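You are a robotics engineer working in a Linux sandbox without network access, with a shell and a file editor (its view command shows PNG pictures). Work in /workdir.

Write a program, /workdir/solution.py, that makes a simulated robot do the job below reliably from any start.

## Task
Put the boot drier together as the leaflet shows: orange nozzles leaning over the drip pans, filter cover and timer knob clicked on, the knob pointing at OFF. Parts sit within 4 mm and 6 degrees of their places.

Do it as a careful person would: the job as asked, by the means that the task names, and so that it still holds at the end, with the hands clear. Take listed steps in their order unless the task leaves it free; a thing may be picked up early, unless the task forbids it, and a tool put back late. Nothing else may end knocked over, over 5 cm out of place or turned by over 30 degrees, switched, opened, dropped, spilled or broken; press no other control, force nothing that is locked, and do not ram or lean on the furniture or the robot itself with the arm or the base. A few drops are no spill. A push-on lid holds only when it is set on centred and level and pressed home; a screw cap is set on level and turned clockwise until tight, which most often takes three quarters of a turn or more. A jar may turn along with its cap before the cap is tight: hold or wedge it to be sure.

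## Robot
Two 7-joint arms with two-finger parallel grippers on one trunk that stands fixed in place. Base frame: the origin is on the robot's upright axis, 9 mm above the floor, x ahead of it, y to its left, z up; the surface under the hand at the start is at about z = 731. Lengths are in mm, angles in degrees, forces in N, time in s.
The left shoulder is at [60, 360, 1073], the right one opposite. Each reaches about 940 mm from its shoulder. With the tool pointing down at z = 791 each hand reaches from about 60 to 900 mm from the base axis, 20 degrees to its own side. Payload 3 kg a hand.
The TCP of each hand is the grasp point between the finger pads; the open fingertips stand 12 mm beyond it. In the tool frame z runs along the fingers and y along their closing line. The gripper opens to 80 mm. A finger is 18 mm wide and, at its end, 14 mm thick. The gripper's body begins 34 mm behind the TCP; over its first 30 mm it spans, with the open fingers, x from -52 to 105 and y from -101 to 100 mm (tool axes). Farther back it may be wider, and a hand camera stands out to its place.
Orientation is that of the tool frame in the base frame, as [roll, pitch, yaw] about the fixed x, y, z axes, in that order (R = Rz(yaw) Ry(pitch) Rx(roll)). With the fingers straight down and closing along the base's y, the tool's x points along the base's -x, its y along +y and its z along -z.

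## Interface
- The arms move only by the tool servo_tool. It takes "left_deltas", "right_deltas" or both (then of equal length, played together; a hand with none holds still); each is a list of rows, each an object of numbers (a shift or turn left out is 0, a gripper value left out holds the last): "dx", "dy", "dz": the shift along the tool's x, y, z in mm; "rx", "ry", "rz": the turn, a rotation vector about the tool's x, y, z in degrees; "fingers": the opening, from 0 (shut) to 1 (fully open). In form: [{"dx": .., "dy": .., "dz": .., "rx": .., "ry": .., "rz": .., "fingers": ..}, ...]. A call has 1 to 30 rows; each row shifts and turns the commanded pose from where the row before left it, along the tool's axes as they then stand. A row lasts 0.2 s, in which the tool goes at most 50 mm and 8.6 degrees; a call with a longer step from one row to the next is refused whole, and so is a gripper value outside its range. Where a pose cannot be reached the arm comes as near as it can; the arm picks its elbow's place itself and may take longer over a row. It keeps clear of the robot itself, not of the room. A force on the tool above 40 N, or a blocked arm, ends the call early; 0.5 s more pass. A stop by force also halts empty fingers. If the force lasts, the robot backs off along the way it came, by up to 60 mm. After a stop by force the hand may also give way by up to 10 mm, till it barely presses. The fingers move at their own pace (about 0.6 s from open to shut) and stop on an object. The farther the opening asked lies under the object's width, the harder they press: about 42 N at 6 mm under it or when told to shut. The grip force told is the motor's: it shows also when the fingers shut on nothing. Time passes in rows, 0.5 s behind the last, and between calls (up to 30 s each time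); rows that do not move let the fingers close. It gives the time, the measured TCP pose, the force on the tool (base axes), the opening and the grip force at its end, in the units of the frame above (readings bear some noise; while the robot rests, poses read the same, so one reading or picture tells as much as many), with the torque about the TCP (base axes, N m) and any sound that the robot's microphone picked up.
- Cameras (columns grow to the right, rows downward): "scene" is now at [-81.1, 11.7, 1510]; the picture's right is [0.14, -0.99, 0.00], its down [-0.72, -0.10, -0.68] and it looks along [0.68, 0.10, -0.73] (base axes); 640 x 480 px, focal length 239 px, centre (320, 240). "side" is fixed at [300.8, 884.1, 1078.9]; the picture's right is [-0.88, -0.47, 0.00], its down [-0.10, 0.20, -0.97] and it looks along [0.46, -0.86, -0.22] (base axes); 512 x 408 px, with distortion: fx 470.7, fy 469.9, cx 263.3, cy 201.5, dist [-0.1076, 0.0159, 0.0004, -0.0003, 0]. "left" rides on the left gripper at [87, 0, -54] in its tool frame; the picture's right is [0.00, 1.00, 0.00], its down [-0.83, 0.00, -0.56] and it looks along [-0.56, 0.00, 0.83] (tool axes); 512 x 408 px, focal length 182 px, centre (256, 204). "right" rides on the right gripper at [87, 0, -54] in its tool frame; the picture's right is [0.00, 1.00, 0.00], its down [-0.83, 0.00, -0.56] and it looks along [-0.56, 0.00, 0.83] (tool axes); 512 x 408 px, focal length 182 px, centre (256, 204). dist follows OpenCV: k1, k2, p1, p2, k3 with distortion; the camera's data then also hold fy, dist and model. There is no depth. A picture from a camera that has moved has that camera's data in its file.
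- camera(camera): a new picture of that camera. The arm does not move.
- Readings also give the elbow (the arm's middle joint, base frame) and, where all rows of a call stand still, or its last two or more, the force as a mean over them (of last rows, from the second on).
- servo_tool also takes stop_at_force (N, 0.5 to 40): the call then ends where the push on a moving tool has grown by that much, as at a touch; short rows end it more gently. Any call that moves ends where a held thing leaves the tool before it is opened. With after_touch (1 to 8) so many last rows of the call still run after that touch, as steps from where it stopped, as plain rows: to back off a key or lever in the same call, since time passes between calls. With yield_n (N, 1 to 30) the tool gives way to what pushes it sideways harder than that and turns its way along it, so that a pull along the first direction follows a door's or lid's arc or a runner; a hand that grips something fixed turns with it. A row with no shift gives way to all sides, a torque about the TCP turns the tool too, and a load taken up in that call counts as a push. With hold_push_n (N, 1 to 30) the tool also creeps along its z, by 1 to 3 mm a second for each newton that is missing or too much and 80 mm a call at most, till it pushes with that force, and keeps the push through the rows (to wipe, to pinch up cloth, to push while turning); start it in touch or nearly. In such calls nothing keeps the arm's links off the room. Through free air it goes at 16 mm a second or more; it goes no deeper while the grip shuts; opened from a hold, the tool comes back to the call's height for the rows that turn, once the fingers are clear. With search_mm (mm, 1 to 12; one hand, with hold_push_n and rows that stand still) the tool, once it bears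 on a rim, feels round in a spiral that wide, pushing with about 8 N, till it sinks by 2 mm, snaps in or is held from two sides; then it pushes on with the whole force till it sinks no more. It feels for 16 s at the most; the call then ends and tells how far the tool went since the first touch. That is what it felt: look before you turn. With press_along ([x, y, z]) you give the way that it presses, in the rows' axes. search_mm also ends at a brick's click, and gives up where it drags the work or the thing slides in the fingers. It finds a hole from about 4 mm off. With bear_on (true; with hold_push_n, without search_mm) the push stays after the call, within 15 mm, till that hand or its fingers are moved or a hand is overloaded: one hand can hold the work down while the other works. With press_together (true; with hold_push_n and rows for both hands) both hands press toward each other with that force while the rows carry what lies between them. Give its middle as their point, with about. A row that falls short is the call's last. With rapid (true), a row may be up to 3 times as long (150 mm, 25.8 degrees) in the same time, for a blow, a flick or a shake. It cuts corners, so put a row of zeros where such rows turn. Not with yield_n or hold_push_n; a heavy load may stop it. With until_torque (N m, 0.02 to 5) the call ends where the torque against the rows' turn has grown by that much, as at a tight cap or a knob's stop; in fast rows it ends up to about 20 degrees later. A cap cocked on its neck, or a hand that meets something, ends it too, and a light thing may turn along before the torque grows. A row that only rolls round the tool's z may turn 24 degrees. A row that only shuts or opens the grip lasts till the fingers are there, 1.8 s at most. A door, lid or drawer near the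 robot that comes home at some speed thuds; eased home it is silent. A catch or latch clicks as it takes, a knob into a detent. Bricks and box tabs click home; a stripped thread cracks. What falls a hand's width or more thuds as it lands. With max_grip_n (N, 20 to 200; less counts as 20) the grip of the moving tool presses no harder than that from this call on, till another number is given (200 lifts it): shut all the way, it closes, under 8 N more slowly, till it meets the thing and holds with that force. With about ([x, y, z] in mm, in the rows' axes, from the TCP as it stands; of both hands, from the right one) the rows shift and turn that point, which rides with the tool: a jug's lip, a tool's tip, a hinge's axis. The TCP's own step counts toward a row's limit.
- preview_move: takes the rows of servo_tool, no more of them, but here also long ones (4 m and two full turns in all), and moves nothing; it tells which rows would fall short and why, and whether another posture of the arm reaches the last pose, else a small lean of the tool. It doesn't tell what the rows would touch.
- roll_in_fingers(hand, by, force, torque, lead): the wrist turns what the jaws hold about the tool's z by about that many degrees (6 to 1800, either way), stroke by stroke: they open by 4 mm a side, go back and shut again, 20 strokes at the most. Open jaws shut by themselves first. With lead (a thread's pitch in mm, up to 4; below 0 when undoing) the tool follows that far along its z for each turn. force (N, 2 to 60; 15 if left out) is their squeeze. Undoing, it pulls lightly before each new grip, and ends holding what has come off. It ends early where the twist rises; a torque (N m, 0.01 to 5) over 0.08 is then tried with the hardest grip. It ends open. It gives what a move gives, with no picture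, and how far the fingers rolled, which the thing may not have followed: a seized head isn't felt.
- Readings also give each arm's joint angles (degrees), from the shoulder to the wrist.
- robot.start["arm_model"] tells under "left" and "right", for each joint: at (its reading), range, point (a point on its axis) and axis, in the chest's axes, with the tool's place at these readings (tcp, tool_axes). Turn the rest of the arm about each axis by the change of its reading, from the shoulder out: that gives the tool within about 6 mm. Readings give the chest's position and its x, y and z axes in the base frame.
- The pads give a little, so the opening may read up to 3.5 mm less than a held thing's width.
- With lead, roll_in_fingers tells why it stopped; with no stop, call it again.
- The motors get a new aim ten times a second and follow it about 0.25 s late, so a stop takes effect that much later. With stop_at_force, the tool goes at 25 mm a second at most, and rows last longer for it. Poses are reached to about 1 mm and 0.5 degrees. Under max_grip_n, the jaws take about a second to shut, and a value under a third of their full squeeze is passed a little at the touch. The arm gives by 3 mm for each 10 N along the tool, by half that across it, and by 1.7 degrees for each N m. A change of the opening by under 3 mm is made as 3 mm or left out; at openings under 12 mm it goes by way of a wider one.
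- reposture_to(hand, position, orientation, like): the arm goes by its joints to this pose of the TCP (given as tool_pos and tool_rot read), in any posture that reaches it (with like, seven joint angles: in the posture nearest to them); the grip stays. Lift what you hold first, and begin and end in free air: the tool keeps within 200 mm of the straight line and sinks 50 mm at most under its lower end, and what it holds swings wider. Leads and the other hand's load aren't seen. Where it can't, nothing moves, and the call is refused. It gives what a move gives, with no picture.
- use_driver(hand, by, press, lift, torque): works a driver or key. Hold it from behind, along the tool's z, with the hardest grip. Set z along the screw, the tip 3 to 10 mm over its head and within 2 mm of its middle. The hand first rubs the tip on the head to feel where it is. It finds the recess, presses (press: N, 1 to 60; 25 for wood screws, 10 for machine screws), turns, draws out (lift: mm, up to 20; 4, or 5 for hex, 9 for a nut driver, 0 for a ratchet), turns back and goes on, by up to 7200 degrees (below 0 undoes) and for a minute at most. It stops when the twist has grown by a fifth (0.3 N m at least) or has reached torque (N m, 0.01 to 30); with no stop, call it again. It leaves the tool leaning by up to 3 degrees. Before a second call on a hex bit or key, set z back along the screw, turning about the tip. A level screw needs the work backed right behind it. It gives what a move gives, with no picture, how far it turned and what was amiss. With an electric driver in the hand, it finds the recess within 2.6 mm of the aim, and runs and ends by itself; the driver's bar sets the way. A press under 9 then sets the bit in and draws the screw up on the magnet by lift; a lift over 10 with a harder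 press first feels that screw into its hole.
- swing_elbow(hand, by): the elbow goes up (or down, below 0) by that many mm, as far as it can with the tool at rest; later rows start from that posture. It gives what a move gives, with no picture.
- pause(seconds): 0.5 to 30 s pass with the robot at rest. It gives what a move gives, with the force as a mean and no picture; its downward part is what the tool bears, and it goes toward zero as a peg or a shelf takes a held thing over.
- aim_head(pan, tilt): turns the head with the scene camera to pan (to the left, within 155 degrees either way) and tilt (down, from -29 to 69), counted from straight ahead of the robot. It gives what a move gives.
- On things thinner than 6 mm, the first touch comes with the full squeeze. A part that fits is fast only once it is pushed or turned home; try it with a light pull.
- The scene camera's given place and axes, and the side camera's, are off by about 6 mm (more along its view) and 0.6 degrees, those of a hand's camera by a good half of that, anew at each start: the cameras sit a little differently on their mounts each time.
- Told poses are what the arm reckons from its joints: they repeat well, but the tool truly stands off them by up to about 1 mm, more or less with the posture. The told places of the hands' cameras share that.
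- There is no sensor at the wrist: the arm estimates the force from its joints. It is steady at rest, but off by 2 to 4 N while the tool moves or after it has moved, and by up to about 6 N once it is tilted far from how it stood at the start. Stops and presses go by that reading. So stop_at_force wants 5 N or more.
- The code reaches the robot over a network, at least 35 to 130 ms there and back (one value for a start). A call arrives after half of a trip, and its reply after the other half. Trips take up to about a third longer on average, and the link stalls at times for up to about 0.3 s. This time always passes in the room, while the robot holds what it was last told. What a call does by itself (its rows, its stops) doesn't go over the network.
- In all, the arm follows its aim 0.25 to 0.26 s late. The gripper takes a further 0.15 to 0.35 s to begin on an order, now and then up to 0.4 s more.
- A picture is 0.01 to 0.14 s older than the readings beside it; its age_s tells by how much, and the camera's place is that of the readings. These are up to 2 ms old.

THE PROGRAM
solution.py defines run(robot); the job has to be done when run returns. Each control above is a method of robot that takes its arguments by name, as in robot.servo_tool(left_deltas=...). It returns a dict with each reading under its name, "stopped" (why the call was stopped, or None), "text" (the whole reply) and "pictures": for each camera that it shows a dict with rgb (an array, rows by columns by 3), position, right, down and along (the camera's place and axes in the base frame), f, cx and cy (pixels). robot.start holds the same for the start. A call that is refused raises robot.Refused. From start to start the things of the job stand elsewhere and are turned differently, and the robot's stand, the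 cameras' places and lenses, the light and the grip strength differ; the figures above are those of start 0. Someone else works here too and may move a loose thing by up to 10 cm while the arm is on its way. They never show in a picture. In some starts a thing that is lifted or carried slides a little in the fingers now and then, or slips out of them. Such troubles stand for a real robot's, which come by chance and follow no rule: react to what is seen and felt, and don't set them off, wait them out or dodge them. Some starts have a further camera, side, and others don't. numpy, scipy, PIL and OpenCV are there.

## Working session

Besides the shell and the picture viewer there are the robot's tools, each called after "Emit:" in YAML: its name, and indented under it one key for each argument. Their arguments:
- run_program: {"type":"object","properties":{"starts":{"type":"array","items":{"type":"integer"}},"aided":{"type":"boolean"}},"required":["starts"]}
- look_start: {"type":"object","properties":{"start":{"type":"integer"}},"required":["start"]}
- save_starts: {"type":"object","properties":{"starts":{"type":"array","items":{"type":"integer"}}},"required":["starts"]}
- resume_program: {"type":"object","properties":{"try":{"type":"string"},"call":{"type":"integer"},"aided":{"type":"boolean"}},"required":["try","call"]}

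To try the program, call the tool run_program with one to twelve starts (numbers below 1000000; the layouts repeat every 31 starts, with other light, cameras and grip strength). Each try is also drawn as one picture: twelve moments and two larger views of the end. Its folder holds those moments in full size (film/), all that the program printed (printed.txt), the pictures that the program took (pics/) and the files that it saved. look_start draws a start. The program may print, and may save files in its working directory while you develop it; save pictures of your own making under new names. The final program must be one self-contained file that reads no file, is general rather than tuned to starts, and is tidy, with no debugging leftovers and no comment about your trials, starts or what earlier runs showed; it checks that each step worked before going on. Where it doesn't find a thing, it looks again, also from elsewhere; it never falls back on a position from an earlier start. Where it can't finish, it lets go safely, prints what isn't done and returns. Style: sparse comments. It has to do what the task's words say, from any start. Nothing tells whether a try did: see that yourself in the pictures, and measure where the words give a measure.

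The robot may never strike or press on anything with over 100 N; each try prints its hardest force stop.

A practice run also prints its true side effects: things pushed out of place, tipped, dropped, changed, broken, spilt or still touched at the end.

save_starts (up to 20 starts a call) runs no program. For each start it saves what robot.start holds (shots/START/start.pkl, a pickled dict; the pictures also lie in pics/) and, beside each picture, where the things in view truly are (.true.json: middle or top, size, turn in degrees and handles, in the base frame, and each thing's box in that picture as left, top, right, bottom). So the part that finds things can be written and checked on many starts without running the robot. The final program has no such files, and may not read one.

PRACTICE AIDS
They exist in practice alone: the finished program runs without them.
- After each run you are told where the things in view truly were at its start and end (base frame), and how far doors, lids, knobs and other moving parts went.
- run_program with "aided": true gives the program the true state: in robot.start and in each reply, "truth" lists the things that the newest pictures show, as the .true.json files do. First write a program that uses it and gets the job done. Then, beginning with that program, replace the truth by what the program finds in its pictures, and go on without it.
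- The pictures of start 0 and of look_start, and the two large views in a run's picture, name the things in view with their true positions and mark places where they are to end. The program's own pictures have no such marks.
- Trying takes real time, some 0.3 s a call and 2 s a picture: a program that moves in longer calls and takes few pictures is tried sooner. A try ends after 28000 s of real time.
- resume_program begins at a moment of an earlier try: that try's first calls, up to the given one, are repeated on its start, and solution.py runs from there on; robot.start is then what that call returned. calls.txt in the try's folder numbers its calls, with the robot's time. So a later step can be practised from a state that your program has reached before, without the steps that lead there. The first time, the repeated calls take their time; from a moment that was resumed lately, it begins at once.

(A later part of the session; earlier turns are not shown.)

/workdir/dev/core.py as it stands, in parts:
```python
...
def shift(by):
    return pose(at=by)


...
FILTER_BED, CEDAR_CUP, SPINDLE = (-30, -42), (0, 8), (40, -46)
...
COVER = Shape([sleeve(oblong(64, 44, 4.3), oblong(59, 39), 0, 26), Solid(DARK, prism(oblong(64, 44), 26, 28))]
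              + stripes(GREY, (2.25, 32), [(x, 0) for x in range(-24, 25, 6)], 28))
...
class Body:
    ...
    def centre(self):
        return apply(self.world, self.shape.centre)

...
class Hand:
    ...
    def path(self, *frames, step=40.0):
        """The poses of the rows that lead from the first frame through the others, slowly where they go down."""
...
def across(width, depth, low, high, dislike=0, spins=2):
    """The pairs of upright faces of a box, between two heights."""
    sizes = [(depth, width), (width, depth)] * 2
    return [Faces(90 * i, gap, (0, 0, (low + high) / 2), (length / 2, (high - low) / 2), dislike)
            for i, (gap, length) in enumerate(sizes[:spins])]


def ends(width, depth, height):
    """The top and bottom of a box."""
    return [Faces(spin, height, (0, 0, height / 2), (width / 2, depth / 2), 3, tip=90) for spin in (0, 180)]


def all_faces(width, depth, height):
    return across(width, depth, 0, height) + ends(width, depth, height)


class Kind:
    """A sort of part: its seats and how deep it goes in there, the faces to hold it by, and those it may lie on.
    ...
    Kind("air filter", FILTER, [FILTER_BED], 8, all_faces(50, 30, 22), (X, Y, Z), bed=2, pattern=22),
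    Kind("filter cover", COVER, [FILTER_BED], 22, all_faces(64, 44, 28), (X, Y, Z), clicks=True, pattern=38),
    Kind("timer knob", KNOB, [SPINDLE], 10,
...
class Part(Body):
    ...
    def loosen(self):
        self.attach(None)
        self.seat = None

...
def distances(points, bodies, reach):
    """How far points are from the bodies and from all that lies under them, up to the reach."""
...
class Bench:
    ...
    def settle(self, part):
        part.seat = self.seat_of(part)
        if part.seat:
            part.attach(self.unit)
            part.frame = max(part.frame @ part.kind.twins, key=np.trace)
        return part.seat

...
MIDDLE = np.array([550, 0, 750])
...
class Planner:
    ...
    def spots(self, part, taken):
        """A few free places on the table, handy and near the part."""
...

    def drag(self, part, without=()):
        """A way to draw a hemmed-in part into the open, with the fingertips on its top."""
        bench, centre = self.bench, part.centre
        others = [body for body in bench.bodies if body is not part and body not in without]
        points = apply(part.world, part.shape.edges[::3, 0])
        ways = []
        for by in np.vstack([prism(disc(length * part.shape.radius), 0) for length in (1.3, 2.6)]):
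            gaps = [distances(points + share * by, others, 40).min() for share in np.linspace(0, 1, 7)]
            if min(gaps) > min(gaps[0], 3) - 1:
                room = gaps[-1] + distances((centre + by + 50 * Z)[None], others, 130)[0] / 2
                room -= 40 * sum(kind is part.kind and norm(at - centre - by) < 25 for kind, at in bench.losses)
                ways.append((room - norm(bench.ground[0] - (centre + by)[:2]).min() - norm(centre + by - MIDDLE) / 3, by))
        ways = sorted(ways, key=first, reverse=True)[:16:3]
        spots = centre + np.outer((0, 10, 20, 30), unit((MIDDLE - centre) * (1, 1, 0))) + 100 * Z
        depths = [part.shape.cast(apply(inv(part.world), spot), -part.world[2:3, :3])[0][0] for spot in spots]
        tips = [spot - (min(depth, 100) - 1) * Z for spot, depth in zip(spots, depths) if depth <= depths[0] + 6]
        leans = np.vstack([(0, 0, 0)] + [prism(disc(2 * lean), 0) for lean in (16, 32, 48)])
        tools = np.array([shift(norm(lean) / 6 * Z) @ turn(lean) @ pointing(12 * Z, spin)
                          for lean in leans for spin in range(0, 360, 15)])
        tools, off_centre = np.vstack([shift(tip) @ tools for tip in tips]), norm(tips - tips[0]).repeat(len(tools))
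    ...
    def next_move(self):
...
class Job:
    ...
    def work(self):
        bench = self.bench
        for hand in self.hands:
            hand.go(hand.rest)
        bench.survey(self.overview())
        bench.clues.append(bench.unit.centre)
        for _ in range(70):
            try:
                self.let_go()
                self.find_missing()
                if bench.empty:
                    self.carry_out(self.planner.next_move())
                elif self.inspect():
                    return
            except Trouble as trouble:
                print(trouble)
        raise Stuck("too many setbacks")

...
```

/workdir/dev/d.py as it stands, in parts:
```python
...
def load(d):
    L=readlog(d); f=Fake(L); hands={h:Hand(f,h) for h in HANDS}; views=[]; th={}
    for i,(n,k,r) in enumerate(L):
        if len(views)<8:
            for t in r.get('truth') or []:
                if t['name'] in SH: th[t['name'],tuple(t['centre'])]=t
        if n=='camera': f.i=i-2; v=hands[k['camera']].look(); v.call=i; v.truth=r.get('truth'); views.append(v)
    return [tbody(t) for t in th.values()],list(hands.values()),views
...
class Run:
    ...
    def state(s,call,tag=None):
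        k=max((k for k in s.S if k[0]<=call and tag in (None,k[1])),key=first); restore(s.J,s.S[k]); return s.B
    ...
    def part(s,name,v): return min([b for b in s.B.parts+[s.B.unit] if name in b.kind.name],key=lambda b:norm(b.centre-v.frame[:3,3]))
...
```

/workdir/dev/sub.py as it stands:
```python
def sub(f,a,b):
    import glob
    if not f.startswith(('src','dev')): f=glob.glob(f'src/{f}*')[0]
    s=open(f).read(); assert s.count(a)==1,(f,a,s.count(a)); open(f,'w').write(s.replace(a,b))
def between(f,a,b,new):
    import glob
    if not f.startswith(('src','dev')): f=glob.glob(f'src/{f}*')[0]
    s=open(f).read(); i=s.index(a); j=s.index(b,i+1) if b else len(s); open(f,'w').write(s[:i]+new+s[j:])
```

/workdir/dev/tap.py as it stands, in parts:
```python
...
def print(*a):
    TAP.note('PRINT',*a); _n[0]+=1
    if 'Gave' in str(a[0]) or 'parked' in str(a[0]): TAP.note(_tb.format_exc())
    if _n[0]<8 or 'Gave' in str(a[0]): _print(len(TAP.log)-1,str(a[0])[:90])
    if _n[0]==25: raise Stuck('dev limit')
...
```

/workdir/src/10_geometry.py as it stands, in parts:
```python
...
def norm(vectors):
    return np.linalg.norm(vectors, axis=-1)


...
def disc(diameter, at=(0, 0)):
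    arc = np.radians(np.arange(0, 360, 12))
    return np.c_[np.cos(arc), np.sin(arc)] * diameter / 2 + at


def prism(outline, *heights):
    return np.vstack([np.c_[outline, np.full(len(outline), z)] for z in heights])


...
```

```bash
cd /workdir && sed -n 82,189p src/65_planner.py; ls runs/032_start327 runs/032_start327/film; grep -n "def \|^class " dev/d.py; cat dev/snap.py | head -30
```

```text
        tools, off_centre = np.vstack([shift(tip) @ tools for tip in tips]), norm(tips - tips[0]).repeat(len(tools))
        options = []
        for (merit, by), hand in itertools.product(ways, self.hands):
            costs = reach_costs(hand, tools) + reach_costs(hand, shift(by) @ tools) + off_centre - merit
            for share in (0, 1, 0.5):
                able = costs < np.inf
                if able.any():
                    costs[able] += ramp(clearances(hand, shift(share * by) @ tools[able], 0, others, bench.height), 2, ROOMY)
            if costs.min() < np.inf:
                options.append((costs.min(), Drag(part, hand, tools[costs.argmin()], by)))
        return min(options, key=first, default=(0, None))[1]

    def make_room(self, part, seat, taken, movable, plan):
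        """The first carry of a neighbour without which the plan finds a move for a part."""
        away = {other: min(norm(other.centre - end.centre) for end in (part, seat or part))
                for other in movable if other is not part and other not in taken}
        others = sorted((other for other in away if away[other] < 250), key=lambda other: (bool(other.seat), away[other]))
        if not plan(others):
            return None
        count = next(count for count in range(len(others) + 1) if plan(others[:count + 1]))
        return any_of(self.advance(self.bench.topmost(other), None, (*taken, part)) for other in others[count::-1])

    def advance(self, part, seat=None, taken=()):
        """The part's own first carry, or else that of a loose part that is in its way."""
        carry = self.carry(part, seat, (), taken)
        if carry or sum(body in self.bench.parts for body in taken) > 1:
            return carry
        return self.make_room(part, seat, taken, self.bench.loose, lambda gone: self.carry(part, seat, gone, taken))

    def dig_out(self, part, seat=None):
        """For a part that can't be got at: draws it out, or takes seated parts off again."""
        def plan(gone=()):
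            return self.carry(part, seat, gone) or (fallen and self.drag(part, gone))

        self.buried = part
        fallen = (part.kind.flat or not part.upright) and not self.carry(part, None)
        movable = [other for other in self.bench.parts if not (other.seat and other.kind.flat)]
        return plan() or self.make_room(part, seat, (), movable, plan)

    def shut_in(self, coming):
        """The loose parts that the coming things would touch or make hard to get at."""
        loose, found = self.bench.loose, []
        for part in loose:
            gap = distances(apply(part.world, part.shape.edges[::3, 0]), coming, 200).min()
            later = self.stop(part, loose, coming[-1:]).least() if gap < 200 else 0
            if gap < 15 or (later > AWKWARD and later > self.stop(part, loose).least() + 10):
                found.append(part)
        return found

    def choose_track(self):
        """The poses through which to slide the unit so that its seats and the parts behind it can be reached."""
        bench, options = self.bench, []
        step = 18 * unit(((350, 0, 0) - bench.unit.centre) * (1, 1, 0))
        track = [Part(BASE, shift(count * step) @ bench.unit.frame) for count in range(10)]
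        for count, end in enumerate(track[:-1]):
            seats = [Part(seat.kind, seat.frame, end) for seat in bench.seats]
            gone = bench.parts + [bench.unit]
            stops = [self.stop(seat, gone, [end] + seats[:i]) for i, seat in enumerate(seats) if bench.seats[i] in bench.empty]
            stops += [self.stop(part, gone, [end] + seats[:3]) for part in bench.loose if (part.centre - bench.unit.centre) @ step < 0]
            trouble = sum(np.clip(stop.least() - AWKWARD, 0, 100) for stop in stops)
            options.append((trouble + 2 * count + 10 * (count > 0), count))
            if trouble < 2:
                break
        count = min(options)[1]
        return track[:count + 2] if count else []

    def shift_unit(self):
        """If the unit has to come nearer: a carry that clears its way, or at last its own."""
        bench = self.bench
        if self.weighed_at is None or norm(bench.unit.centre - self.weighed_at) > 10:
            self.weighed_at, self.track = bench.unit.centre, self.choose_track()
        if not self.track:
            return None
        blockers = self.shut_in(self.track)
        if blockers:
            return any_of(self.advance(part, None, self.track) for part in blockers)
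        riders = [part for part in bench.parts if part.seat]
        return first_carry(self.stop(bench.unit), [], [self.stop(self.track[-1], [bench.unit] + riders)])

    def pairings(self):
        """The next step's parts and seats, the most promising pair first."""
        seats = [seat for seat in self.bench.empty if seat.kind is self.bench.empty[0].kind]
        parts = [part for part in self.bench.loose if part.kind is seats[0].kind]
        if len(parts) == len(seats) == 2:
            stops = {place: self.stop(place, parts) for place in parts + seats}
            costs = [sum(getattr(first_carry(stops[part], [], [stops[seat]]), "cost", 70) for part, seat in zip(order, seats))
                     for order in (parts, parts[::-1])]
            parts = parts[::-1] if costs[1] < costs[0] else parts
        return [(part, seat) for seat in seats for part in parts]

    def next_move(self):
        bench = self.bench
        buried = self.buried and any_of(part for part in bench.loose if part.kind is self.buried.kind
                                        and norm(part.centre - self.buried.centre) < 110)
        if buried and buried.kind is not bench.empty[0].kind:
            move = self.advance(buried) or self.dig_out(buried)
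        else:
            move = self.shift_unit()
        if not move:
            pairs = self.pairings()
            move = any_of(plan(*pair) for plan in (self.carry, self.advance, self.dig_out) for pair in pairs)
        if isinstance(move, Carry) and move.target in bench.seats:
            move = any_of(self.advance(part) for part in self.shut_in([move.target]) if part is not move.part) or move
        if isinstance(move, Carry) and move.part is buried:
            self.buried = None
        return move


runs/032_start327:
calls.txt
film
film.png
log.pkl
log.txt
pics
printed.txt
solution.py
states.pkl

runs/032_start327/film:
00_0s.png
01_53s.png
02_124s.png
03_202s.png
04_316s.png
05_500s.png
06_794s.png
07_983s.png
08_1211s.png
09_1504s.png
10_1858s.png
11_2242s.png
9:def tbody(t):
11:def readlog(d):
16:class Fake:
18:    def __init__(s,L): s.L=L; s.start=L[0][2]; s.i=0
19:    def __getattr__(s,name):
20:        def call(**kw):
25:def load(d):
33:def draw(view,bodies,scene,k=3,crop=None,pad=8):
45:class Run:
46:    def __init__(s,d):
48:    def state(s,call,tag=None):
50:    def view(s,call):
55:    def views(s,a,b): return [s.view(i) for i in range(a,min(b+1,len(s.L))) if s.L[i][0]=='camera']
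56:    def post(s,call):
58:    def part(s,name,v): return min([b for b in s.B.parts+[s.B.unit] if name in b.kind.name],key=lambda b:norm(b.centre-v.frame[:3,3]))
59:def crop(v,b,scene,size=330,pad=10,marks=True):
def snapshot(J):
    B=J.bench
    return dict(height=B.height,unit=B.unit.frame,leaflet=B.leaflet.frame,ground=B.ground,seats=[(KINDS.index(s.kind),s.frame) for s in B.seats],
      parts=[(KINDS.index(p.kind),p.frame,'u' if p.parent is B.unit else p.parent.name if p.parent else None,B.seats.index(p.seat) if p.seat else None) for p in B.parts],
      clues=list(B.clues),clicked=[KINDS.index(k) for k in B.clicked],hand=J.hand.name,mounts=[h.mount.frame for h in J.hands],offsets=[h.offset for h in J.hands])
def restore(J,S):
    B=J.bench; H={h.name:h for h in J.hands}; B.height=S['height']; B.unit=Part(BASE,S['unit']); B.leaflet=Body(LEAFLET,S['leaflet']); B.ground=S['ground']
    B.seats=[Part(KINDS[k],min(KINDS[k].seats,key=lambda s:abs(s-f).sum()),B.unit) for k,f in S['seats']]; B.parts=[]; J.load=None
    for k,f,par,seat in S['parts']:
        p=Part(KINDS[k],f,B.unit if par=='u' else H.get(par)); p.seat=None if seat is None else B.seats[seat]; B.parts.append(p)
        if par in H: J.load=p
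    B.clues=list(S['clues']); B.clicked={KINDS[k] for k in S['clicked']}; J.hand=H[S['hand']]
    for h,m,o in zip(J.hands,S['mounts'],S['offsets']): h.mount.frame=m; h.offset=o
```

```bash
cd /workdir && sed -n 45,58p dev/d.py; python3 -c "
import cv2
a=cv2.imread('runs/032_start327/film/06_794s.png'); print(a.shape); cv2.imwrite('pics/k.png',a)"; python3 - <<'E'
import pickle
L=pickle.load(open('/workdir/runs/032_start327/log.pkl','rb'))
seen={}
for i in range(306,326):
    for t in L[i][2].get('truth') or []: seen[(t['name'],round(t.get('centre',[0])[0]/40))]=t
for t in seen.values(): print(t['name'],t.get('centre'),t.get('yaw'),t.get('tilt'))
E
```

```text
class Run:
    def __init__(s,d):
        s.d=d=d if '/' in d else 'runs/%s_start%s'%tuple(d.split('_')); s.L=pickle.load(open(d+'/log.pkl','rb')); s.S=pickle.load(open(d+'/states.pkl','rb')); s.f=Fake(s.L); s.J=Job(s.f); s.B=s.J.bench
    def state(s,call,tag=None):
        k=max((k for k in s.S if k[0]<=call and tag in (None,k[1])),key=first); restore(s.J,s.S[k]); return s.B
    def view(s,call):
        n,k,r=s.L[call]; h=s.J.hands[HANDS.index(k['camera'])]
        for p in r['pictures'].values():
            if p['rgb'].ndim<3: p['rgb']=cv2.imdecode(p['rgb'],1)
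        s.f.i=call-2; v=h.look(); v.call=call; v.truth=r.get('truth'); return v
    def views(s,a,b): return [s.view(i) for i in range(a,min(b+1,len(s.L))) if s.L[i][0]=='camera']
    def post(s,call):
        v=s.view(call); s.state(call,'post'); v.frame=v.hand.frame; return v
    def part(s,name,v): return min([b for b in s.B.parts+[s.B.unit] if name in b.kind.name],key=lambda b:norm(b.centre-v.frame[:3,3]))
(400, 640, 3)
drier unit [689.0, 422.0, 773.0] -79.0 0
boot duct [898.0, 150.0, 786.0] -100.0 0
boot nozzle [590.0, 682.0, 783.0] 180.0 0
glove duct [749.0, 394.0, 818.0] 101.0 0
glove paddle [750.0, 394.0, 876.0] -79.0 0
drip pan [632.0, 519.0, 800.0] 100.0 0
boot nozzle [787.0, 217.0, 783.0] -8.0 0
glove duct [735.0, 469.0, 819.0] 101.0 0
glove paddle [865.0, 402.0, 749.0] 164.0 94
drip pan [671.0, 312.0, 800.0] -80.0 0
air filter [642.0, 444.0, 804.0] 101.0 0
cedar block [697.0, 424.0, 804.0] 23.0 0
filter cover [642.0, 444.0, 805.0] 101.0 0
timer knob [651.0, 374.0, 801.0] -79.0 0
leaflet [1073.0, 238.0, 871.0] -76.0 0
glove paddle [846.0, 462.0, 750.0] 164.0 94
pot stand [804.0, -666.0, 773.0] -79.0 0
```

View /workdir/pics/k.png

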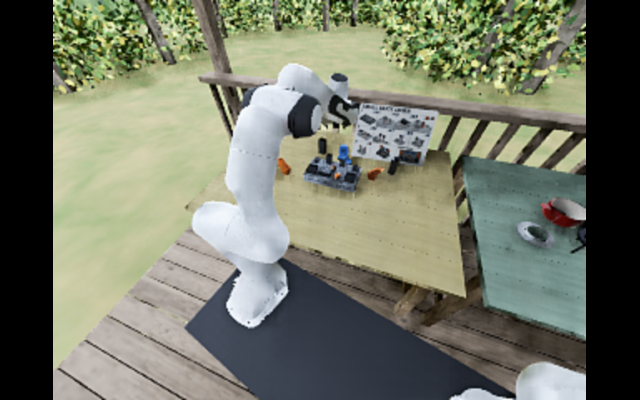

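```bash
cd /workdir && export OMP_NUM_THREADS=1 && cp -r src old/src_ctx8a && head -22 src/10_geometry.py && grep -n "def table_top" -A14 src/35_seek.py && python3 - <<'E'
import sys; sys.path.insert(0,'dev')
from sub import *
sub('45','''    Kind("filter cover", COVER, [FILTER_BED], 22, all_faces(64, 44, 28), (X, Y, Z), clicks=True, pattern=38),''',
'''    Kind("filter cover", COVER, [FILTER_BED], 22, across(64, 44, 18, 28) + across(64, 44, 0, 22, 8) + ends(64, 44, 28),
         (X, Y, Z), clicks=True, pattern=38),''')
sub('65','''    def drag(self, part, without=()):''','''    def ways_out(self, part, others):
        """How far it is from each place on the table, round the things, to a free and handy one."""
        places = self.bench.ground[0]
        room = distances(np.c_[places, np.full(len(places), self.bench.height)], others, 70)
        tree = spatial.cKDTree(places)
        links = tree.sparse_distance_matrix(tree, 45).multiply(1 + 30 * (1 - room / 70) ** 4)
        goals = [tree.query(spot[:2])[1] for spot in self.spots(part, ()) or [MIDDLE]]
        return csgraph.dijkstra(links.tocsr(), indices=goals, min_only=True)

    def drag(self, part, without=()):''')
sub('65','''        ways = []
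        for by in np.vstack([prism(disc(length * part.shape.radius), 0) for length in (1.3, 2.6)]):''','''        ways, togo = [], self.ways_out(part, others)
        for by in np.vstack([prism(disc(length * part.shape.radius), 0) for length in (1.3, 2.6)]):''')
sub('65','''                room = gaps[-1] + distances((centre + by + 50 * Z)[None], others, 130)[0] / 2
                room -= 40 * sum(kind is part.kind and norm(at - centre - by) < 25 for kind, at in bench.losses)
                ways.append((room - norm(bench.ground[0] - (centre + by)[:2]).min() - norm(centre + by - MIDDLE) / 3, by))''',
'''                visits = sum(kind is part.kind and norm(at - centre - by) < 25 for kind, at in bench.losses)
                away = norm(bench.ground[0] - (centre + by)[:2])
                ways.append((gaps[-1] - 40 * visits - (togo + 2 * away)[away < away.min() + 20].min() / 2, by))''')
sub('70','range(70)','range(100)')
E
cat dev/mk.sh dev/build.sh
```

```text
"""Assembles the boot drier: finds the parts by fitting their shapes to the hand cameras'
pictures, then picks, places and checks them in the leaflet's order."""
import collections
import functools
import itertools

import cv2
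import numpy as np
from scipy import ndimage
from scipy.spatial import ConvexHull
from scipy.spatial.transform import Rotation

X, Y, Z = np.eye(3)
HANDS = ("left", "right")


# ---------------------------------------------------------------- geometry

def pose(rot=np.eye(3), at=(0, 0, 0)):
    out = np.eye(4)
    out[:3, :3], out[:3, 3] = rot, at
    return out
92:    def table_top(self):
93-        """Places in the grid's lowest layer that lie well within the table's edges, and how far."""
94-        wood = ndimage.binary_opening((self.counts[:, TABLE] > 0.6 * self.seen).reshape(self.size)[..., 0], iterations=3)
95-        inset = ndimage.distance_transform_edt(np.pad(ndimage.binary_fill_holes(wood), 1))[1:-1:5, 1:-1:5] * self.pitch
96-        return self.nodes.reshape(*self.size, 3)[::5, ::5, 0, :2][inset > 80], inset[inset > 80]
97-
98-    def votes(self, shape, against):
99-        weights = {TABLE: -against, GREY: -against / 2, **LOOKS[shape]}
100-        votes = sum(self.counts[:, paint] * np.float32(w) for paint, w in weights.items()) / self.seen
101-        return votes.clip(-against / 3, 1).reshape(self.size)
102-
103-    def footprint(self, shape):
104-        """The pose, up to a half turn, at which a big thing's foot fits the grid's lowest layer best."""
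105-        margin = int(shape.radius / self.pitch) + 4
106-        votes = np.pad(self.votes(shape, 2)[..., 0], margin)
#!/bin/bash
cd /workdir; dev/build.sh dev/snap.py dev/tap.py "$@"
#!/bin/bash
# build.sh [extra files...] : core -> dev/core.py ; core+extras -> solution.py
cd /workdir; cat src/[0-9]*.py > dev/core.py
cat dev/core.py "$@" > solution.py
```

```bash
cd /workdir && export OMP_NUM_THREADS=1 && python3 - <<'E'
import sys; sys.path.insert(0,'dev')
from sub import *
sub('10','from scipy.spatial import ConvexHull\n','from scipy.sparse.csgraph import dijkstra\nfrom scipy.spatial import ConvexHull, cKDTree\n')
sub('65','spatial.cKDTree','cKDTree'); sub('65','csgraph.dijkstra','dijkstra')
E
dev/mk.sh; cat > dev/t61.py <<'E'
from d import *
import time
R=Run(sys.argv[1]); B=R.state(int(sys.argv[2])); P=R.J.planner
for i in range(int(sys.argv[3])):
    t=time.time(); m=P.next_move()
    if isinstance(m,Drag):
        print('drag',m.part.centre.round(),m.by.round(),round(time.time()-t,1)); B.losses.append((m.part.kind,m.part.centre)); m.hand.failures.append(m.tool); m.part.frame=shift(m.by)@m.part.frame
    elif m:
        print('carry',m.part.kind.name,m.part.centre.round(),m.target.centre.round(),round(m.cost),round(time.time()-t,1))
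        m.part.loosen(); m.part.frame=m.target.world; B.settle(m.part)
    else: print('none'); break
E
python3 dev/t61.py 032_327 306 14
```

```text
carry glove paddle [750. 394. 876.] [749. 395. 874.] 16 4.3
drag [867. 402. 748.] [ -7. -62.   0.] 7.8
drag [861. 340. 748.] [ 10. -30.   0.] 6.9
drag [870. 310. 748.] [ -3. -31.   0.] 5.5
drag [867. 279. 748.] [ -7. -62.   0.] 4.2
carry boot nozzle [788. 217. 781.] [620. 100. 781.] 19 16.9
drag [860. 217. 748.] [-61. -13.   0.] 5.8
carry glove paddle [799. 204. 748.] [480. 320. 748.] 103 1.2
carry glove paddle [480. 320. 748.] [480. 160. 782.] 72 0.7
carry glove paddle [480. 160. 782.] [736. 469. 874.] 16 0.2
carry boot duct [898. 151. 784.] [500. 220. 784.] 40 0.7
carry boot duct [500. 220. 784.] [757. 323. 836.] 17 0.4
carry boot duct [871. 591. 784.] [717. 539. 837.] 24 0.2
carry boot nozzle [620. 100. 781.] [744. 320. 910.] 19 0.4
```

Emit:
run_program:
  starts: [328,339,340,341,342,343,344,345,346,347,348,349]
  aided: true

```text
start 328: the program ran to its end; ended at 857 s after 431 calls; force stops 0; side effects: none; picture: runs/033_start328/film.png
truly, at the start (base frame, mm): drier unit middle [818.0, -42.0, 768.0], turned -177.0 degrees; boot duct middle [579.0, 103.0, 780.0], turned 110.0 degrees; boot nozzle middle [749.0, 148.0, 777.0], turned -96.0 degrees; glove duct middle [662.0, 257.0, 760.0], turned 9.0 degrees; glove paddle middle [667.0, 329.0, 778.0], turned -29.0 degrees; drip pan middle [469.0, 113.0, 741.0], turned 46.0 degrees; boot duct middle [423.0, -299.0, 780.0], turned -75.0 degrees; boot nozzle middle [694.0, -388.0, 777.0], turned 128.0 degrees; glove duct middle [491.0, -161.0, 760.0], turned 173.0 degrees; glove paddle middle [484.0, -358.0, 778.0], turned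 107.0 degrees; drip pan middle [596.0, -243.0, 741.0], turned -145.0 degrees; air filter middle [487.0, -91.0, 743.0], turned -139.0 degrees; cedar block middle [768.0, -207.0, 745.0], turned -40.0 degrees; filter cover middle [576.0, -116.0, 746.0], turned -13.0 degrees; timer knob middle [618.0, -388.0, 742.0], turned -91.0 degrees
truly, at the end (base frame, mm): drier unit middle [701.0, -39.0, 768.0], turned 176.0 degrees; boot duct middle [588.0, -80.0, 833.0], turned -3.0 degrees; boot nozzle middle [589.0, -66.0, 907.0], turned 177.0 degrees; glove duct middle [660.0, -90.0, 813.0], turned -4.0 degrees; glove paddle middle [660.0, -91.0, 870.0], turned 176.0 degrees; drip pan middle [599.0, 5.0, 794.0], turned -4.0 degrees; boot duct middle [808.0, -94.0, 833.0], turned 176.0 degrees; boot nozzle middle [809.0, -81.0, 907.0], turned 176.0 degrees; glove duct middle [735.0, -95.0, 813.0], turned 177.0 degrees; glove paddle middle [736.0, -95.0, 870.0], turned -3.0 degrees; drip pan middle [809.0, -8.0, 794.0], turned -4.0 degrees; air filter middle [733.0, 1.0, 798.0], turned -4.0 degrees; cedar block middle [701.0, -47.0, 798.0], turned -76.0 degrees; filter cover middle [733.0, 1.0, 799.0], turned -4.0 degrees; timer knob middle [664.0, 10.0, 795.0], turned 177.0 degrees; splash guard middle [549.0, -984.0, 743.0], turned -93.0 degrees

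start 339: the program ran to its end; ended at 689 s after 381 calls; force stops 0; side effects: none; picture: runs/033_start339/film.png
truly, at the start (base frame, mm): drier unit middle [769.0, 116.0, 785.0], turned -89.0 degrees; boot duct middle [634.0, 190.0, 797.0], turned -94.0 degrees; boot nozzle middle [600.0, 333.0, 794.0], turned 51.0 degrees; glove duct middle [625.0, 249.0, 777.0], turned 112.0 degrees; glove paddle middle [778.0, 374.0, 795.0], turned 41.0 degrees; drip pan middle [466.0, 166.0, 758.0], turned -12.0 degrees; boot duct middle [801.0, -96.0, 797.0], turned 156.0 degrees; boot nozzle middle [741.0, -324.0, 794.0], turned -164.0 degrees; glove duct middle [646.0, -267.0, 777.0], turned -14.0 degrees; glove paddle middle [637.0, -44.0, 795.0], turned -163.0 degrees; drip pan middle [616.0, -126.0, 758.0], turned -4.0 degrees; air filter middle [623.0, 23.0, 760.0], turned -105.0 degrees; cedar block middle [433.0, 84.0, 762.0], turned -99.0 degrees; filter cover middle [514.0, 70.0, 763.0], turned 176.0 degrees; timer knob middle [563.0, -240.0, 759.0], turned 125.0 degrees
truly, at the end (base frame, mm): drier unit middle [769.0, 116.0, 785.0], turned -89.0 degrees; boot duct middle [816.0, 227.0, 850.0], turned 91.0 degrees; boot nozzle middle [802.0, 227.0, 924.0], turned -89.0 degrees; glove duct middle [822.0, 155.0, 830.0], turned 91.0 degrees; glove paddle middle [823.0, 78.0, 887.0], turned 92.0 degrees; drip pan middle [729.0, 221.0, 811.0], turned 91.0 degrees; boot duct middle [818.0, 7.0, 850.0], turned 90.0 degrees; boot nozzle middle [804.0, 7.0, 924.0], turned -90.0 degrees; glove duct middle [823.0, 79.0, 830.0], turned -89.0 degrees; glove paddle middle [822.0, 155.0, 887.0], turned -89.0 degrees; drip pan middle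 [731.0, 10.0, 811.0], turned -89.0 degrees; air filter middle [726.0, 145.0, 815.0], turned -89.0 degrees; cedar block middle [776.0, 116.0, 815.0], turned 154.0 degrees; filter cover middle [726.0, 146.0, 816.0], turned -89.0 degrees; timer knob middle [723.0, 76.0, 812.0], turned -87.0 degrees; splash guard middle [658.0, -862.0, 760.0], turned -88.0 degrees
87 things have changed round the timer knob

start 340: the program ran to its end; ended at 837 s after 420 calls; force stops 0; side effects: none; picture: runs/033_start340/film.png
truly, at the start (base frame, mm): drier unit middle [719.0, -4.0, 773.0], turned -89.0 degrees; boot duct middle [780.0, 271.0, 785.0], turned -158.0 degrees; boot nozzle middle [643.0, 223.0, 782.0], turned -170.0 degrees; glove duct middle [849.0, 145.0, 765.0], turned -76.0 degrees; glove paddle middle [534.0, 257.0, 783.0], turned 27.0 degrees; drip pan middle [548.0, 164.0, 746.0], turned -97.0 degrees; boot duct middle [594.0, -135.0, 785.0], turned -172.0 degrees; boot nozzle middle [620.0, -307.0, 782.0], turned -46.0 degrees; glove duct middle [592.0, -78.0, 765.0], turned 88.0 degrees; glove paddle middle [669.0, -200.0, 783.0], turned -24.0 degrees; drip pan middle [456.0, -125.0, 746.0], turned -18.0 degrees; air filter middle [447.0, 80.0, 748.0], turned -101.0 degrees; cedar block middle [659.0, -409.0, 750.0], turned 85.0 degrees; filter cover middle [437.0, -31.0, 752.0], turned 165.0 degrees; timer knob middle [490.0, -215.0, 747.0], turned -62.0 degrees
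truly, at the end (base frame, mm): drier unit middle [719.0, -4.0, 773.0], turned -89.0 degrees; boot duct middle [766.0, 106.0, 838.0], turned -90.0 degrees; boot nozzle middle [752.0, 106.0, 912.0], turned -90.0 degrees; glove duct middle [773.0, 34.0, 818.0], turned -89.0 degrees; glove paddle middle [773.0, 34.0, 875.0], turned 91.0 degrees; drip pan middle [679.0, 101.0, 799.0], turned 91.0 degrees; boot duct middle [768.0, -113.0, 838.0], turned 91.0 degrees; boot nozzle middle [755.0, -113.0, 912.0], turned -89.0 degrees; glove duct middle [774.0, -42.0, 818.0], turned -89.0 degrees; glove paddle middle [774.0, -42.0, 875.0], turned -90.0 degrees; drip pan middle [683.0, -110.0, 799.0], turned 91.0 degrees; air filter middle [676.0, 25.0, 803.0], turned -89.0 degrees; cedar block middle [727.0, -4.0, 803.0], turned -170.0 degrees; filter cover middle [676.0, 25.0, 805.0], turned -89.0 degrees; timer knob middle [673.0, -45.0, 801.0], turned -89.0 degrees; splash guard middle [633.0, -968.0, 748.0], turned -89.0 degrees
60 the filter cover isn't where it was

start 341: the program ran to its end; ended at 682 s after 374 calls; force stops 0; side effects: none; picture: runs/033_start341/film.png
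truly, at the start (base frame, mm): drier unit middle [702.0, 124.0, 780.0], turned -91.0 degrees; boot duct middle [731.0, 448.0, 792.0], turned -89.0 degrees; boot nozzle middle [867.0, 295.0, 789.0], turned -45.0 degrees; glove duct middle [527.0, 127.0, 772.0], turned -172.0 degrees; glove paddle middle [527.0, 275.0, 790.0], turned -66.0 degrees; drip pan middle [677.0, 367.0, 753.0], turned -141.0 degrees; boot duct middle [715.0, -130.0, 792.0], turned -61.0 degrees; boot nozzle middle [764.0, -285.0, 789.0], turned -154.0 degrees; glove duct middle [387.0, -157.0, 772.0], turned -149.0 degrees; glove paddle middle [576.0, -169.0, 790.0], turned 8.0 degrees; drip pan middle [439.0, -51.0, 753.0], turned -105.0 degrees; air filter middle [527.0, 185.0, 755.0], turned 140.0 degrees; cedar block middle [653.0, -96.0, 757.0], turned 64.0 degrees; filter cover middle [563.0, 23.0, 758.0], turned -97.0 degrees; timer knob middle [575.0, -93.0, 754.0], turned -48.0 degrees
truly, at the end (base frame, mm): drier unit middle [702.0, 124.0, 780.0], turned -91.0 degrees; boot duct middle [752.0, 233.0, 845.0], turned -92.0 degrees; boot nozzle middle [738.0, 233.0, 919.0], turned -92.0 degrees; glove duct middle [755.0, 85.0, 825.0], turned 89.0 degrees; glove paddle middle [757.0, 160.0, 882.0], turned -91.0 degrees; drip pan middle [660.0, 21.0, 806.0], turned 88.0 degrees; boot duct middle [747.0, 13.0, 845.0], turned -92.0 degrees; boot nozzle middle [733.0, 14.0, 919.0], turned -92.0 degrees; glove duct middle [757.0, 161.0, 825.0], turned 89.0 degrees; glove paddle middle [755.0, 84.0, 882.0], turned -91.0 degrees; drip pan middle [667.0, 231.0, 806.0], turned -92.0 degrees; air filter middle [661.0, 155.0, 810.0], turned -91.0 degrees; cedar block middle [710.0,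 124.0, 810.0], turned 145.0 degrees; filter cover middle [660.0, 155.0, 811.0], turned 89.0 degrees; timer knob middle [655.0, 86.0, 807.0], turned -92.0 degrees; splash guard middle [615.0, -812.0, 755.0], turned -90.0 degrees

start 342: the program ran to its end; ended at 758 s after 390 calls; force stops 0; side effects: none; picture: runs/033_start342/film.png
truly, at the start (base frame, mm): drier unit middle [648.0, 77.0, 772.0], turned -88.0 degrees; boot duct middle [590.0, 364.0, 784.0], turned -127.0 degrees; boot nozzle middle [733.0, 275.0, 782.0], turned -127.0 degrees; glove duct middle [493.0, 148.0, 764.0], turned -8.0 degrees; glove paddle middle [857.0, 304.0, 783.0], turned 118.0 degrees; drip pan middle [478.0, 217.0, 746.0], turned -102.0 degrees; boot duct middle [826.0, 91.0, 784.0], turned 128.0 degrees; boot nozzle middle [807.0, -181.0, 782.0], turned 69.0 degrees; glove duct middle [807.0, -46.0, 764.0], turned -105.0 degrees; glove paddle middle [696.0, -187.0, 783.0], turned -47.0 degrees; drip pan middle [512.0, -154.0, 746.0], turned -84.0 degrees; air filter middle [424.0, 87.0, 748.0], turned 22.0 degrees; cedar block middle [411.0, -126.0, 750.0], turned 77.0 degrees; filter cover middle [484.0, 11.0, 751.0], turned -73.0 degrees; timer knob middle [699.0, -269.0, 747.0], turned 18.0 degrees
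truly, at the end (base frame, mm): drier unit middle [647.0, 77.0, 772.0], turned -88.0 degrees; boot duct middle [700.0, -31.0, 837.0], turned 92.0 degrees; boot nozzle middle [676.0, 188.0, 912.0], turned -88.0 degrees; glove duct middle [700.0, 117.0, 817.0], turned -88.0 degrees; glove paddle middle [700.0, 117.0, 875.0], turned 92.0 degrees; drip pan middle [613.0, -29.0, 799.0], turned 92.0 degrees; boot duct middle [690.0, 189.0, 837.0], turned 92.0 degrees; boot nozzle middle [686.0, -31.0, 912.0], turned -88.0 degrees; glove duct middle [703.0, 42.0, 817.0], turned -88.0 degrees; glove paddle middle [702.0, 42.0, 875.0], turned 93.0 degrees; drip pan middle [605.0, 181.0, 799.0], turned -88.0 degrees; air filter middle [604.0, 105.0, 801.0], turned -87.0 degrees; cedar block middle [656.0, 77.0, 803.0], turned 176.0 degrees; filter cover middle [604.0, 106.0, 804.0], turned 92.0 degrees; timer knob middle [603.0, 35.0, 800.0], turned -86.0 degrees; splash guard middle [595.0, -849.0, 748.0], turned -90.0 degrees
88 things have changed round the timer knob

start 343: the program ran to its end; ended at 646 s after 374 calls; force stops 0; side effects: none; picture: runs/033_start343/film.png
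truly, at the start (base frame, mm): drier unit middle [667.0, 175.0, 781.0], turned -86.0 degrees; boot duct middle [454.0, 285.0, 793.0], turned 131.0 degrees; boot nozzle middle [669.0, 503.0, 791.0], turned -4.0 degrees; glove duct middle [858.0, 126.0, 773.0], turned 73.0 degrees; glove paddle middle [718.0, 371.0, 792.0], turned 138.0 degrees; drip pan middle [536.0, 435.0, 755.0], turned -144.0 degrees; boot duct middle [763.0, -41.0, 793.0], turned -21.0 degrees; boot nozzle middle [797.0, -163.0, 791.0], turned -72.0 degrees; glove duct middle [431.0, -17.0, 773.0], turned 153.0 degrees; glove paddle middle [616.0, -231.0, 792.0], turned -58.0 degrees; drip pan middle [559.0, -36.0, 755.0], turned 165.0 degrees; air filter middle [483.0, 202.0, 757.0], turned -95.0 degrees; cedar block middle [696.0, -264.0, 759.0], turned 162.0 degrees; filter cover middle [443.0, 107.0, 760.0], turned 132.0 degrees; timer knob middle [710.0, -160.0, 756.0], turned 4.0 degrees
truly, at the end (base frame, mm): drier unit middle [667.0, 174.0, 781.0], turned -86.0 degrees; boot duct middle [723.0, 68.0, 846.0], turned 95.0 degrees; boot nozzle middle [693.0, 287.0, 921.0], turned -86.0 degrees; glove duct middle [724.0, 141.0, 826.0], turned -86.0 degrees; glove paddle middle [718.0, 217.0, 884.0], turned 94.0 degrees; drip pan middle [622.0, 277.0, 808.0], turned -86.0 degrees; boot duct middle [706.0, 288.0, 846.0], turned -86.0 degrees; boot nozzle middle [710.0, 67.0, 921.0], turned -85.0 degrees; glove duct middle [718.0, 217.0, 826.0], turned -86.0 degrees; glove paddle middle [725.0, 141.0, 884.0], turned -86.0 degrees; drip pan middle [637.0, 66.0, 808.0], turned 94.0 degrees; air filter middle [623.0, 201.0, 812.0], turned -86.0 degrees; cedar block middle [675.0, 175.0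, 812.0], turned -23.0 degrees; filter cover middle [623.0, 201.0, 813.0], turned 95.0 degrees; timer knob middle [624.0, 131.0, 809.0], turned -85.0 degrees; splash guard middle [702.0, -778.0, 757.0], turned -85.0 degrees
88 things have changed round the timer knob

start 344: the program ran to its end; ended at 815 s after 428 calls; force stops 0; side effects: none; picture: runs/033_start344/film.png
truly, at the start (base frame, mm): drier unit middle [674.0, 23.0, 777.0], turned -88.0 degrees; boot duct middle [673.0, 237.0, 789.0], turned -24.0 degrees; boot nozzle middle [765.0, 245.0, 787.0], turned -37.0 degrees; glove duct middle [876.0, 20.0, 769.0], turned 93.0 degrees; glove paddle middle [679.0, 389.0, 788.0], turned -94.0 degrees; drip pan middle [389.0, 215.0, 751.0], turned -91.0 degrees; boot duct middle [598.0, -367.0, 789.0], turned 41.0 degrees; boot nozzle middle [596.0, -227.0, 787.0], turned 56.0 degrees; glove duct middle [827.0, -289.0, 769.0], turned -56.0 degrees; glove paddle middle [490.0, -42.0, 788.0], turned 127.0 degrees; drip pan middle [542.0, -123.0, 751.0], turned 80.0 degrees; air filter middle [524.0, 59.0, 753.0], turned -65.0 degrees; cedar block middle [712.0, -186.0, 755.0], turned 125.0 degrees; filter cover middle [407.0, 87.0, 756.0], turned 149.0 degrees; timer knob middle [545.0, -301.0, 752.0], turned 39.0 degrees
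truly, at the end (base frame, mm): drier unit middle [675.0, 23.0, 777.0], turned -88.0 degrees; boot duct middle [718.0, 135.0, 842.0], turned 92.0 degrees; boot nozzle middle [705.0, 135.0, 917.0], turned -88.0 degrees; glove duct middle [727.0, 63.0, 822.0], turned -88.0 degrees; glove paddle middle [727.0, 62.0, 880.0], turned -88.0 degrees; drip pan middle [632.0, 126.0, 804.0], turned -88.0 degrees; boot duct middle [727.0, -85.0, 842.0], turned -88.0 degrees; boot nozzle middle [714.0, -85.0, 917.0], turned -88.0 degrees; glove duct middle [730.0, -13.0, 822.0], turned -88.0 degrees; glove paddle middle [731.0, -13.0, 880.0], turned 92.0 degrees; drip pan middle [641.0, -83.0, 804.0], turned -88.0 degrees; cedar block middle [682.0, 23.0, 808.0], turned -120.0 degrees; filter cover middle [631.0, 51.0, 809.0], turned 92.0 degrees; timer knob middle [630.0, -19.0, 805.0], turned -87.0 degrees; splash guard middle [636.0, -909.0, 753.0], turned -88.0 degrees; pot stand middle [622.0, -1070.0, 777.0], turned -88.0 degrees
141 the drip pan isn't where it was
206 the glove duct is held across its corners

start 345: the program ran to its end; ended at 772 s after 406 calls; force stops 0; side effects: none; picture: runs/033_start345/film.png
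truly, at the start (base frame, mm): drier unit middle [718.0, 118.0, 785.0], turned -85.0 degrees; boot duct middle [860.0, 257.0, 797.0], turned 14.0 degrees; boot nozzle middle [696.0, 486.0, 795.0], turned -153.0 degrees; glove duct middle [815.0, 324.0, 777.0], turned -6.0 degrees; glove paddle middle [663.0, 333.0, 796.0], turned -144.0 degrees; drip pan middle [525.0, 312.0, 759.0], turned 125.0 degrees; boot duct middle [721.0, -79.0, 797.0], turned -57.0 degrees; boot nozzle middle [815.0, -160.0, 795.0], turned -31.0 degrees; glove duct middle [640.0, -106.0, 777.0], turned 77.0 degrees; glove paddle middle [783.0, -255.0, 796.0], turned -149.0 degrees; drip pan middle [525.0, -40.0, 759.0], turned -147.0 degrees; air filter middle [450.0, 171.0, 761.0], turned -134.0 degrees; cedar block middle [719.0, -255.0, 763.0], turned 138.0 degrees; filter cover middle [453.0, 63.0, 764.0], turned 63.0 degrees; timer knob middle [548.0, -205.0, 760.0], turned 56.0 degrees
truly, at the end (base frame, mm): drier unit middle [718.0, 118.0, 785.0], turned -85.0 degrees; boot duct middle [756.0, 232.0, 850.0], turned -85.0 degrees; boot nozzle middle [743.0, 231.0, 925.0], turned -85.0 degrees; glove duct middle [769.0, 161.0, 830.0], turned -85.0 degrees; glove paddle middle [769.0, 161.0, 888.0], turned -84.0 degrees; drip pan middle [671.0, 219.0, 812.0], turned 94.0 degrees; boot duct middle [775.0, 13.0, 850.0], turned -86.0 degrees; boot nozzle middle [761.0, 12.0, 925.0], turned -86.0 degrees; glove duct middle [775.0, 85.0, 830.0], turned 95.0 degrees; glove paddle middle [775.0, 85.0, 888.0], turned 95.0 degrees; drip pan middle [689.0, 10.0, 812.0], turned 95.0 degrees; air filter middle [674.0, 145.0, 816.0], turned -85.0 degrees; cedar block middle [725.0, 119.0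, 816.0], turned 123.0 degrees; filter cover middle [673.0, 145.0, 817.0], turned -85.0 degrees; timer knob middle [675.0, 75.0, 813.0], turned -85.0 degrees; splash guard middle [748.0, -807.0, 761.0], turned -83.0 degrees
88 things have changed round the timer knob

start 346: the program ran to its end; ended at 700 s after 399 calls; force stops 0; side effects: none; picture: runs/033_start346/film.png
truly, at the start (base frame, mm): drier unit middle [752.0, 252.0, 784.0], turned -6.0 degrees; boot duct middle [446.0, 504.0, 796.0], turned 9.0 degrees; boot nozzle middle [657.0, 426.0, 794.0], turned -54.0 degrees; glove duct middle [537.0, 508.0, 776.0], turned -70.0 degrees; glove paddle middle [842.0, 440.0, 795.0], turned -1.0 degrees; drip pan middle [481.0, 388.0, 758.0], turned 55.0 degrees; boot duct middle [487.0, 70.0, 796.0], turned 144.0 degrees; boot nozzle middle [733.0, -28.0, 794.0], turned 66.0 degrees; glove duct middle [638.0, 95.0, 776.0], turned -46.0 degrees; glove paddle middle [732.0, -137.0, 795.0], turned -91.0 degrees; drip pan middle [585.0, -44.0, 758.0], turned -98.0 degrees; air filter middle [512.0, 152.0, 760.0], turned 162.0 degrees; cedar block middle [661.0, -57.0, 762.0], turned -10.0 degrees; filter cover middle [537.0, 264.0, 763.0], turned -71.0 degrees; timer knob middle [619.0, -219.0, 759.0], turned -55.0 degrees
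truly, at the end (base frame, mm): drier unit middle [716.0, 227.0, 784.0], turned -5.0 degrees; boot duct middle [611.0, 284.0, 849.0], turned 176.0 degrees; boot nozzle middle [610.0, 271.0, 924.0], turned -4.0 degrees; glove duct middle [683.0, 284.0, 829.0], turned -5.0 degrees; glove paddle middle [759.0, 276.0, 887.0], turned 174.0 degrees; drip pan middle [609.0, 198.0, 811.0], turned 175.0 degrees; boot duct middle [830.0, 264.0, 849.0], turned 175.0 degrees; boot nozzle middle [828.0, 251.0, 924.0], turned -5.0 degrees; glove duct middle [759.0, 277.0, 829.0], turned 174.0 degrees; glove paddle middle [684.0, 284.0, 887.0], turned 175.0 degrees; drip pan middle [816.0, 179.0, 811.0], turned -5.0 degrees; air filter middle [682.0, 187.0, 813.0], turned 175.0 degrees; cedar block middle [716.0, 234.0, 815.0], turned -86.0 degrees; filter cover middle [682.0, 187.0, 816.0], turned 175.0 degrees; timer knob middle [752.0, 177.0, 812.0], turned -7.0 degrees; pot stand middle [652.0, -923.0, 784.0], turned -86.0 degrees

start 347: the program ran to its end; ended at 785 s after 405 calls; force stops 0; side effects: none; picture: runs/033_start347/film.png
truly, at the start (base frame, mm): drier unit middle [764.0, 46.0, 781.0], turned -94.0 degrees; boot duct middle [567.0, 347.0, 794.0], turned -52.0 degrees; boot nozzle middle [783.0, 278.0, 791.0], turned -54.0 degrees; glove duct middle [909.0, 425.0, 774.0], turned -82.0 degrees; glove paddle middle [646.0, 416.0, 792.0], turned 9.0 degrees; drip pan middle [583.0, 254.0, 755.0], turned 117.0 degrees; boot duct middle [570.0, -196.0, 794.0], turned 0.0 degrees; boot nozzle middle [769.0, -180.0, 791.0], turned -164.0 degrees; glove duct middle [620.0, -190.0, 774.0], turned -79.0 degrees; glove paddle middle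 [881.0, -76.0, 792.0], turned -71.0 degrees; drip pan middle [519.0, -10.0, 755.0], turned -120.0 degrees; air filter middle [552.0, 135.0, 757.0], turned 95.0 degrees; cedar block middle [428.0, -49.0, 759.0], turned 134.0 degrees; filter cover middle [617.0, 9.0, 760.0], turned -40.0 degrees; timer knob middle [440.0, -116.0, 756.0], turned 152.0 degrees
truly, at the end (base frame, mm): drier unit middle [764.0, 46.0, 781.0], turned -94.0 degrees; boot duct middle [820.0, 152.0, 846.0], turned 86.0 degrees; boot nozzle middle [807.0, 153.0, 921.0], turned -94.0 degrees; glove duct middle [821.0, 80.0, 826.0], turned -94.0 degrees; glove paddle middle [816.0, 4.0, 884.0], turned 86.0 degrees; drip pan middle [735.0, 154.0, 808.0], turned -94.0 degrees; boot duct middle [803.0, -67.0, 846.0], turned -95.0 degrees; boot nozzle middle [790.0, -66.0, 921.0], turned -95.0 degrees; glove duct middle [815.0, 4.0, 826.0], turned 85.0 degrees; glove paddle middle [822.0, 80.0, 884.0], turned 86.0 degrees; drip pan middle [719.0, -57.0, 808.0], turned -94.0 degrees; air filter middle [724.0, 79.0, 812.0], turned -94.0 degrees; cedar block middle [772.0, 45.0, 812.0], turned 101.0 degrees; filter cover middle [725.0, 79.0, 813.0], turned 86.0 degrees; timer knob middle [715.0, 10.0, 809.0], turned -93.0 degrees; splash guard middle [610.0, -850.0, 757.0], turned -93.0 degrees

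start 348: the program ran to its end; ended at 953 s after 504 calls; force stops 0; side effects: none; picture: runs/033_start348/film.png
truly, at the start (base frame, mm): drier unit middle [783.0, 37.0, 784.0], turned -99.0 degrees; boot duct middle [903.0, 27.0, 796.0], turned 165.0 degrees; boot nozzle middle [797.0, 288.0, 793.0], turned 89.0 degrees; glove duct middle [876.0, 404.0, 776.0], turned -117.0 degrees; glove paddle middle [628.0, 368.0, 794.0], turned 113.0 degrees; drip pan middle [654.0, 229.0, 757.0], turned -169.0 degrees; boot duct middle [805.0, -366.0, 796.0], turned 109.0 degrees; boot nozzle middle [849.0, -212.0, 793.0], turned 121.0 degrees; glove duct middle [652.0, 28.0, 776.0], turned 171.0 degrees; glove paddle middle [751.0, -245.0, 794.0], turned -20.0 degrees; drip pan middle [544.0, -150.0, 757.0], turned -172.0 degrees; air filter middle [603.0, 162.0, 759.0], turned 172.0 degrees; cedar block middle [637.0, -134.0, 761.0], turned 156.0 degrees; filter cover middle [569.0, 48.0, 762.0], turned 37.0 degrees; timer knob middle [568.0, -266.0, 758.0], turned 51.0 degrees
truly, at the end (base frame, mm): drier unit middle [783.0, 37.0, 784.0], turned -99.0 degrees; boot duct middle [847.0, 138.0, 849.0], turned -99.0 degrees; boot nozzle middle [834.0, 140.0, 923.0], turned -98.0 degrees; glove duct middle [830.0, -9.0, 829.0], turned -99.0 degrees; glove paddle middle [842.0, 67.0, 886.0], turned -99.0 degrees; drip pan middle [762.0, 147.0, 810.0], turned -99.0 degrees; boot duct middle [813.0, -79.0, 849.0], turned -99.0 degrees; boot nozzle middle [800.0, -77.0, 923.0], turned -99.0 degrees; glove duct middle [842.0, 66.0, 829.0], turned 81.0 degrees; glove paddle middle [831.0, -9.0, 886.0], turned 81.0 degrees; drip pan middle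 [728.0, -61.0, 810.0], turned -99.0 degrees; air filter middle [746.0, 73.0, 814.0], turned -99.0 degrees; cedar block middle [791.0, 36.0, 814.0], turned 91.0 degrees; filter cover middle [746.0, 73.0, 815.0], turned 81.0 degrees; timer knob middle [731.0, 5.0, 811.0], turned -100.0 degrees; splash guard middle [528.0, -889.0, 759.0], turned -100.0 degrees
92 the timer knob isn't where it was

start 349: the program ran to its end; ended at 1010 s after 522 calls; force stops 0; side effects: none; picture: runs/033_start349/film.png
truly, at the start (base frame, mm): drier unit middle [715.0, 75.0, 771.0], turned -98.0 degrees; boot duct middle [806.0, 491.0, 783.0], turned 100.0 degrees; boot nozzle middle [917.0, 256.0, 780.0], turned 126.0 degrees; glove duct middle [533.0, 232.0, 763.0], turned 85.0 degrees; glove paddle middle [712.0, 346.0, 781.0], turned -150.0 degrees; drip pan middle [431.0, 263.0, 744.0], turned 87.0 degrees; boot duct middle [458.0, -151.0, 783.0], turned 150.0 degrees; boot nozzle middle [676.0, -126.0, 780.0], turned -94.0 degrees; glove duct middle [828.0, -178.0, 763.0], turned 162.0 degrees; glove paddle middle [763.0, -156.0, 781.0], turned -131.0 degrees; drip pan middle [577.0, -172.0, 744.0], turned 74.0 degrees; air filter middle [549.0, 36.0, 746.0], turned -138.0 degrees; cedar block middle [698.0, -222.0, 748.0], turned 68.0 degrees; filter cover middle [436.0, 73.0, 750.0], turned -21.0 degrees; timer knob middle [607.0, -252.0, 745.0], turned -142.0 degrees
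truly, at the end (base frame, mm): drier unit middle [714.0, 75.0, 771.0], turned -97.0 degrees; boot duct middle [775.0, 178.0, 836.0], turned 83.0 degrees; boot nozzle middle [762.0, 179.0, 910.0], turned -97.0 degrees; glove duct middle [772.0, 105.0, 816.0], turned 83.0 degrees; glove paddle middle [773.0, 105.0, 873.0], turned -97.0 degrees; drip pan middle [690.0, 184.0, 797.0], turned -97.0 degrees; boot duct middle [747.0, -40.0, 836.0], turned 83.0 degrees; boot nozzle middle [734.0, -39.0, 910.0], turned -97.0 degrees; glove duct middle [763.0, 30.0, 816.0], turned -97.0 degrees; glove paddle middle [763.0, 30.0, 873.0], turned -97.0 degrees; drip pan middle [663.0, -24.0, 797.0], turned -97.0 degrees; air filter middle [676.0, 110.0, 802.0], turned -98.0 degrees; cedar block middle [722.0, 74.0, 801.0], turned -16.0 degrees; filter cover middle [676.0, 110.0, 803.0], turned -97.0 degrees; timer knob middle [663.0, 41.0, 799.0], turned -98.0 degrees; splash guard middle [691.0, -831.0, 746.0], turned -86.0 degrees
59 the air filter doesn't go in
139 no proper hold on the filter cover
```

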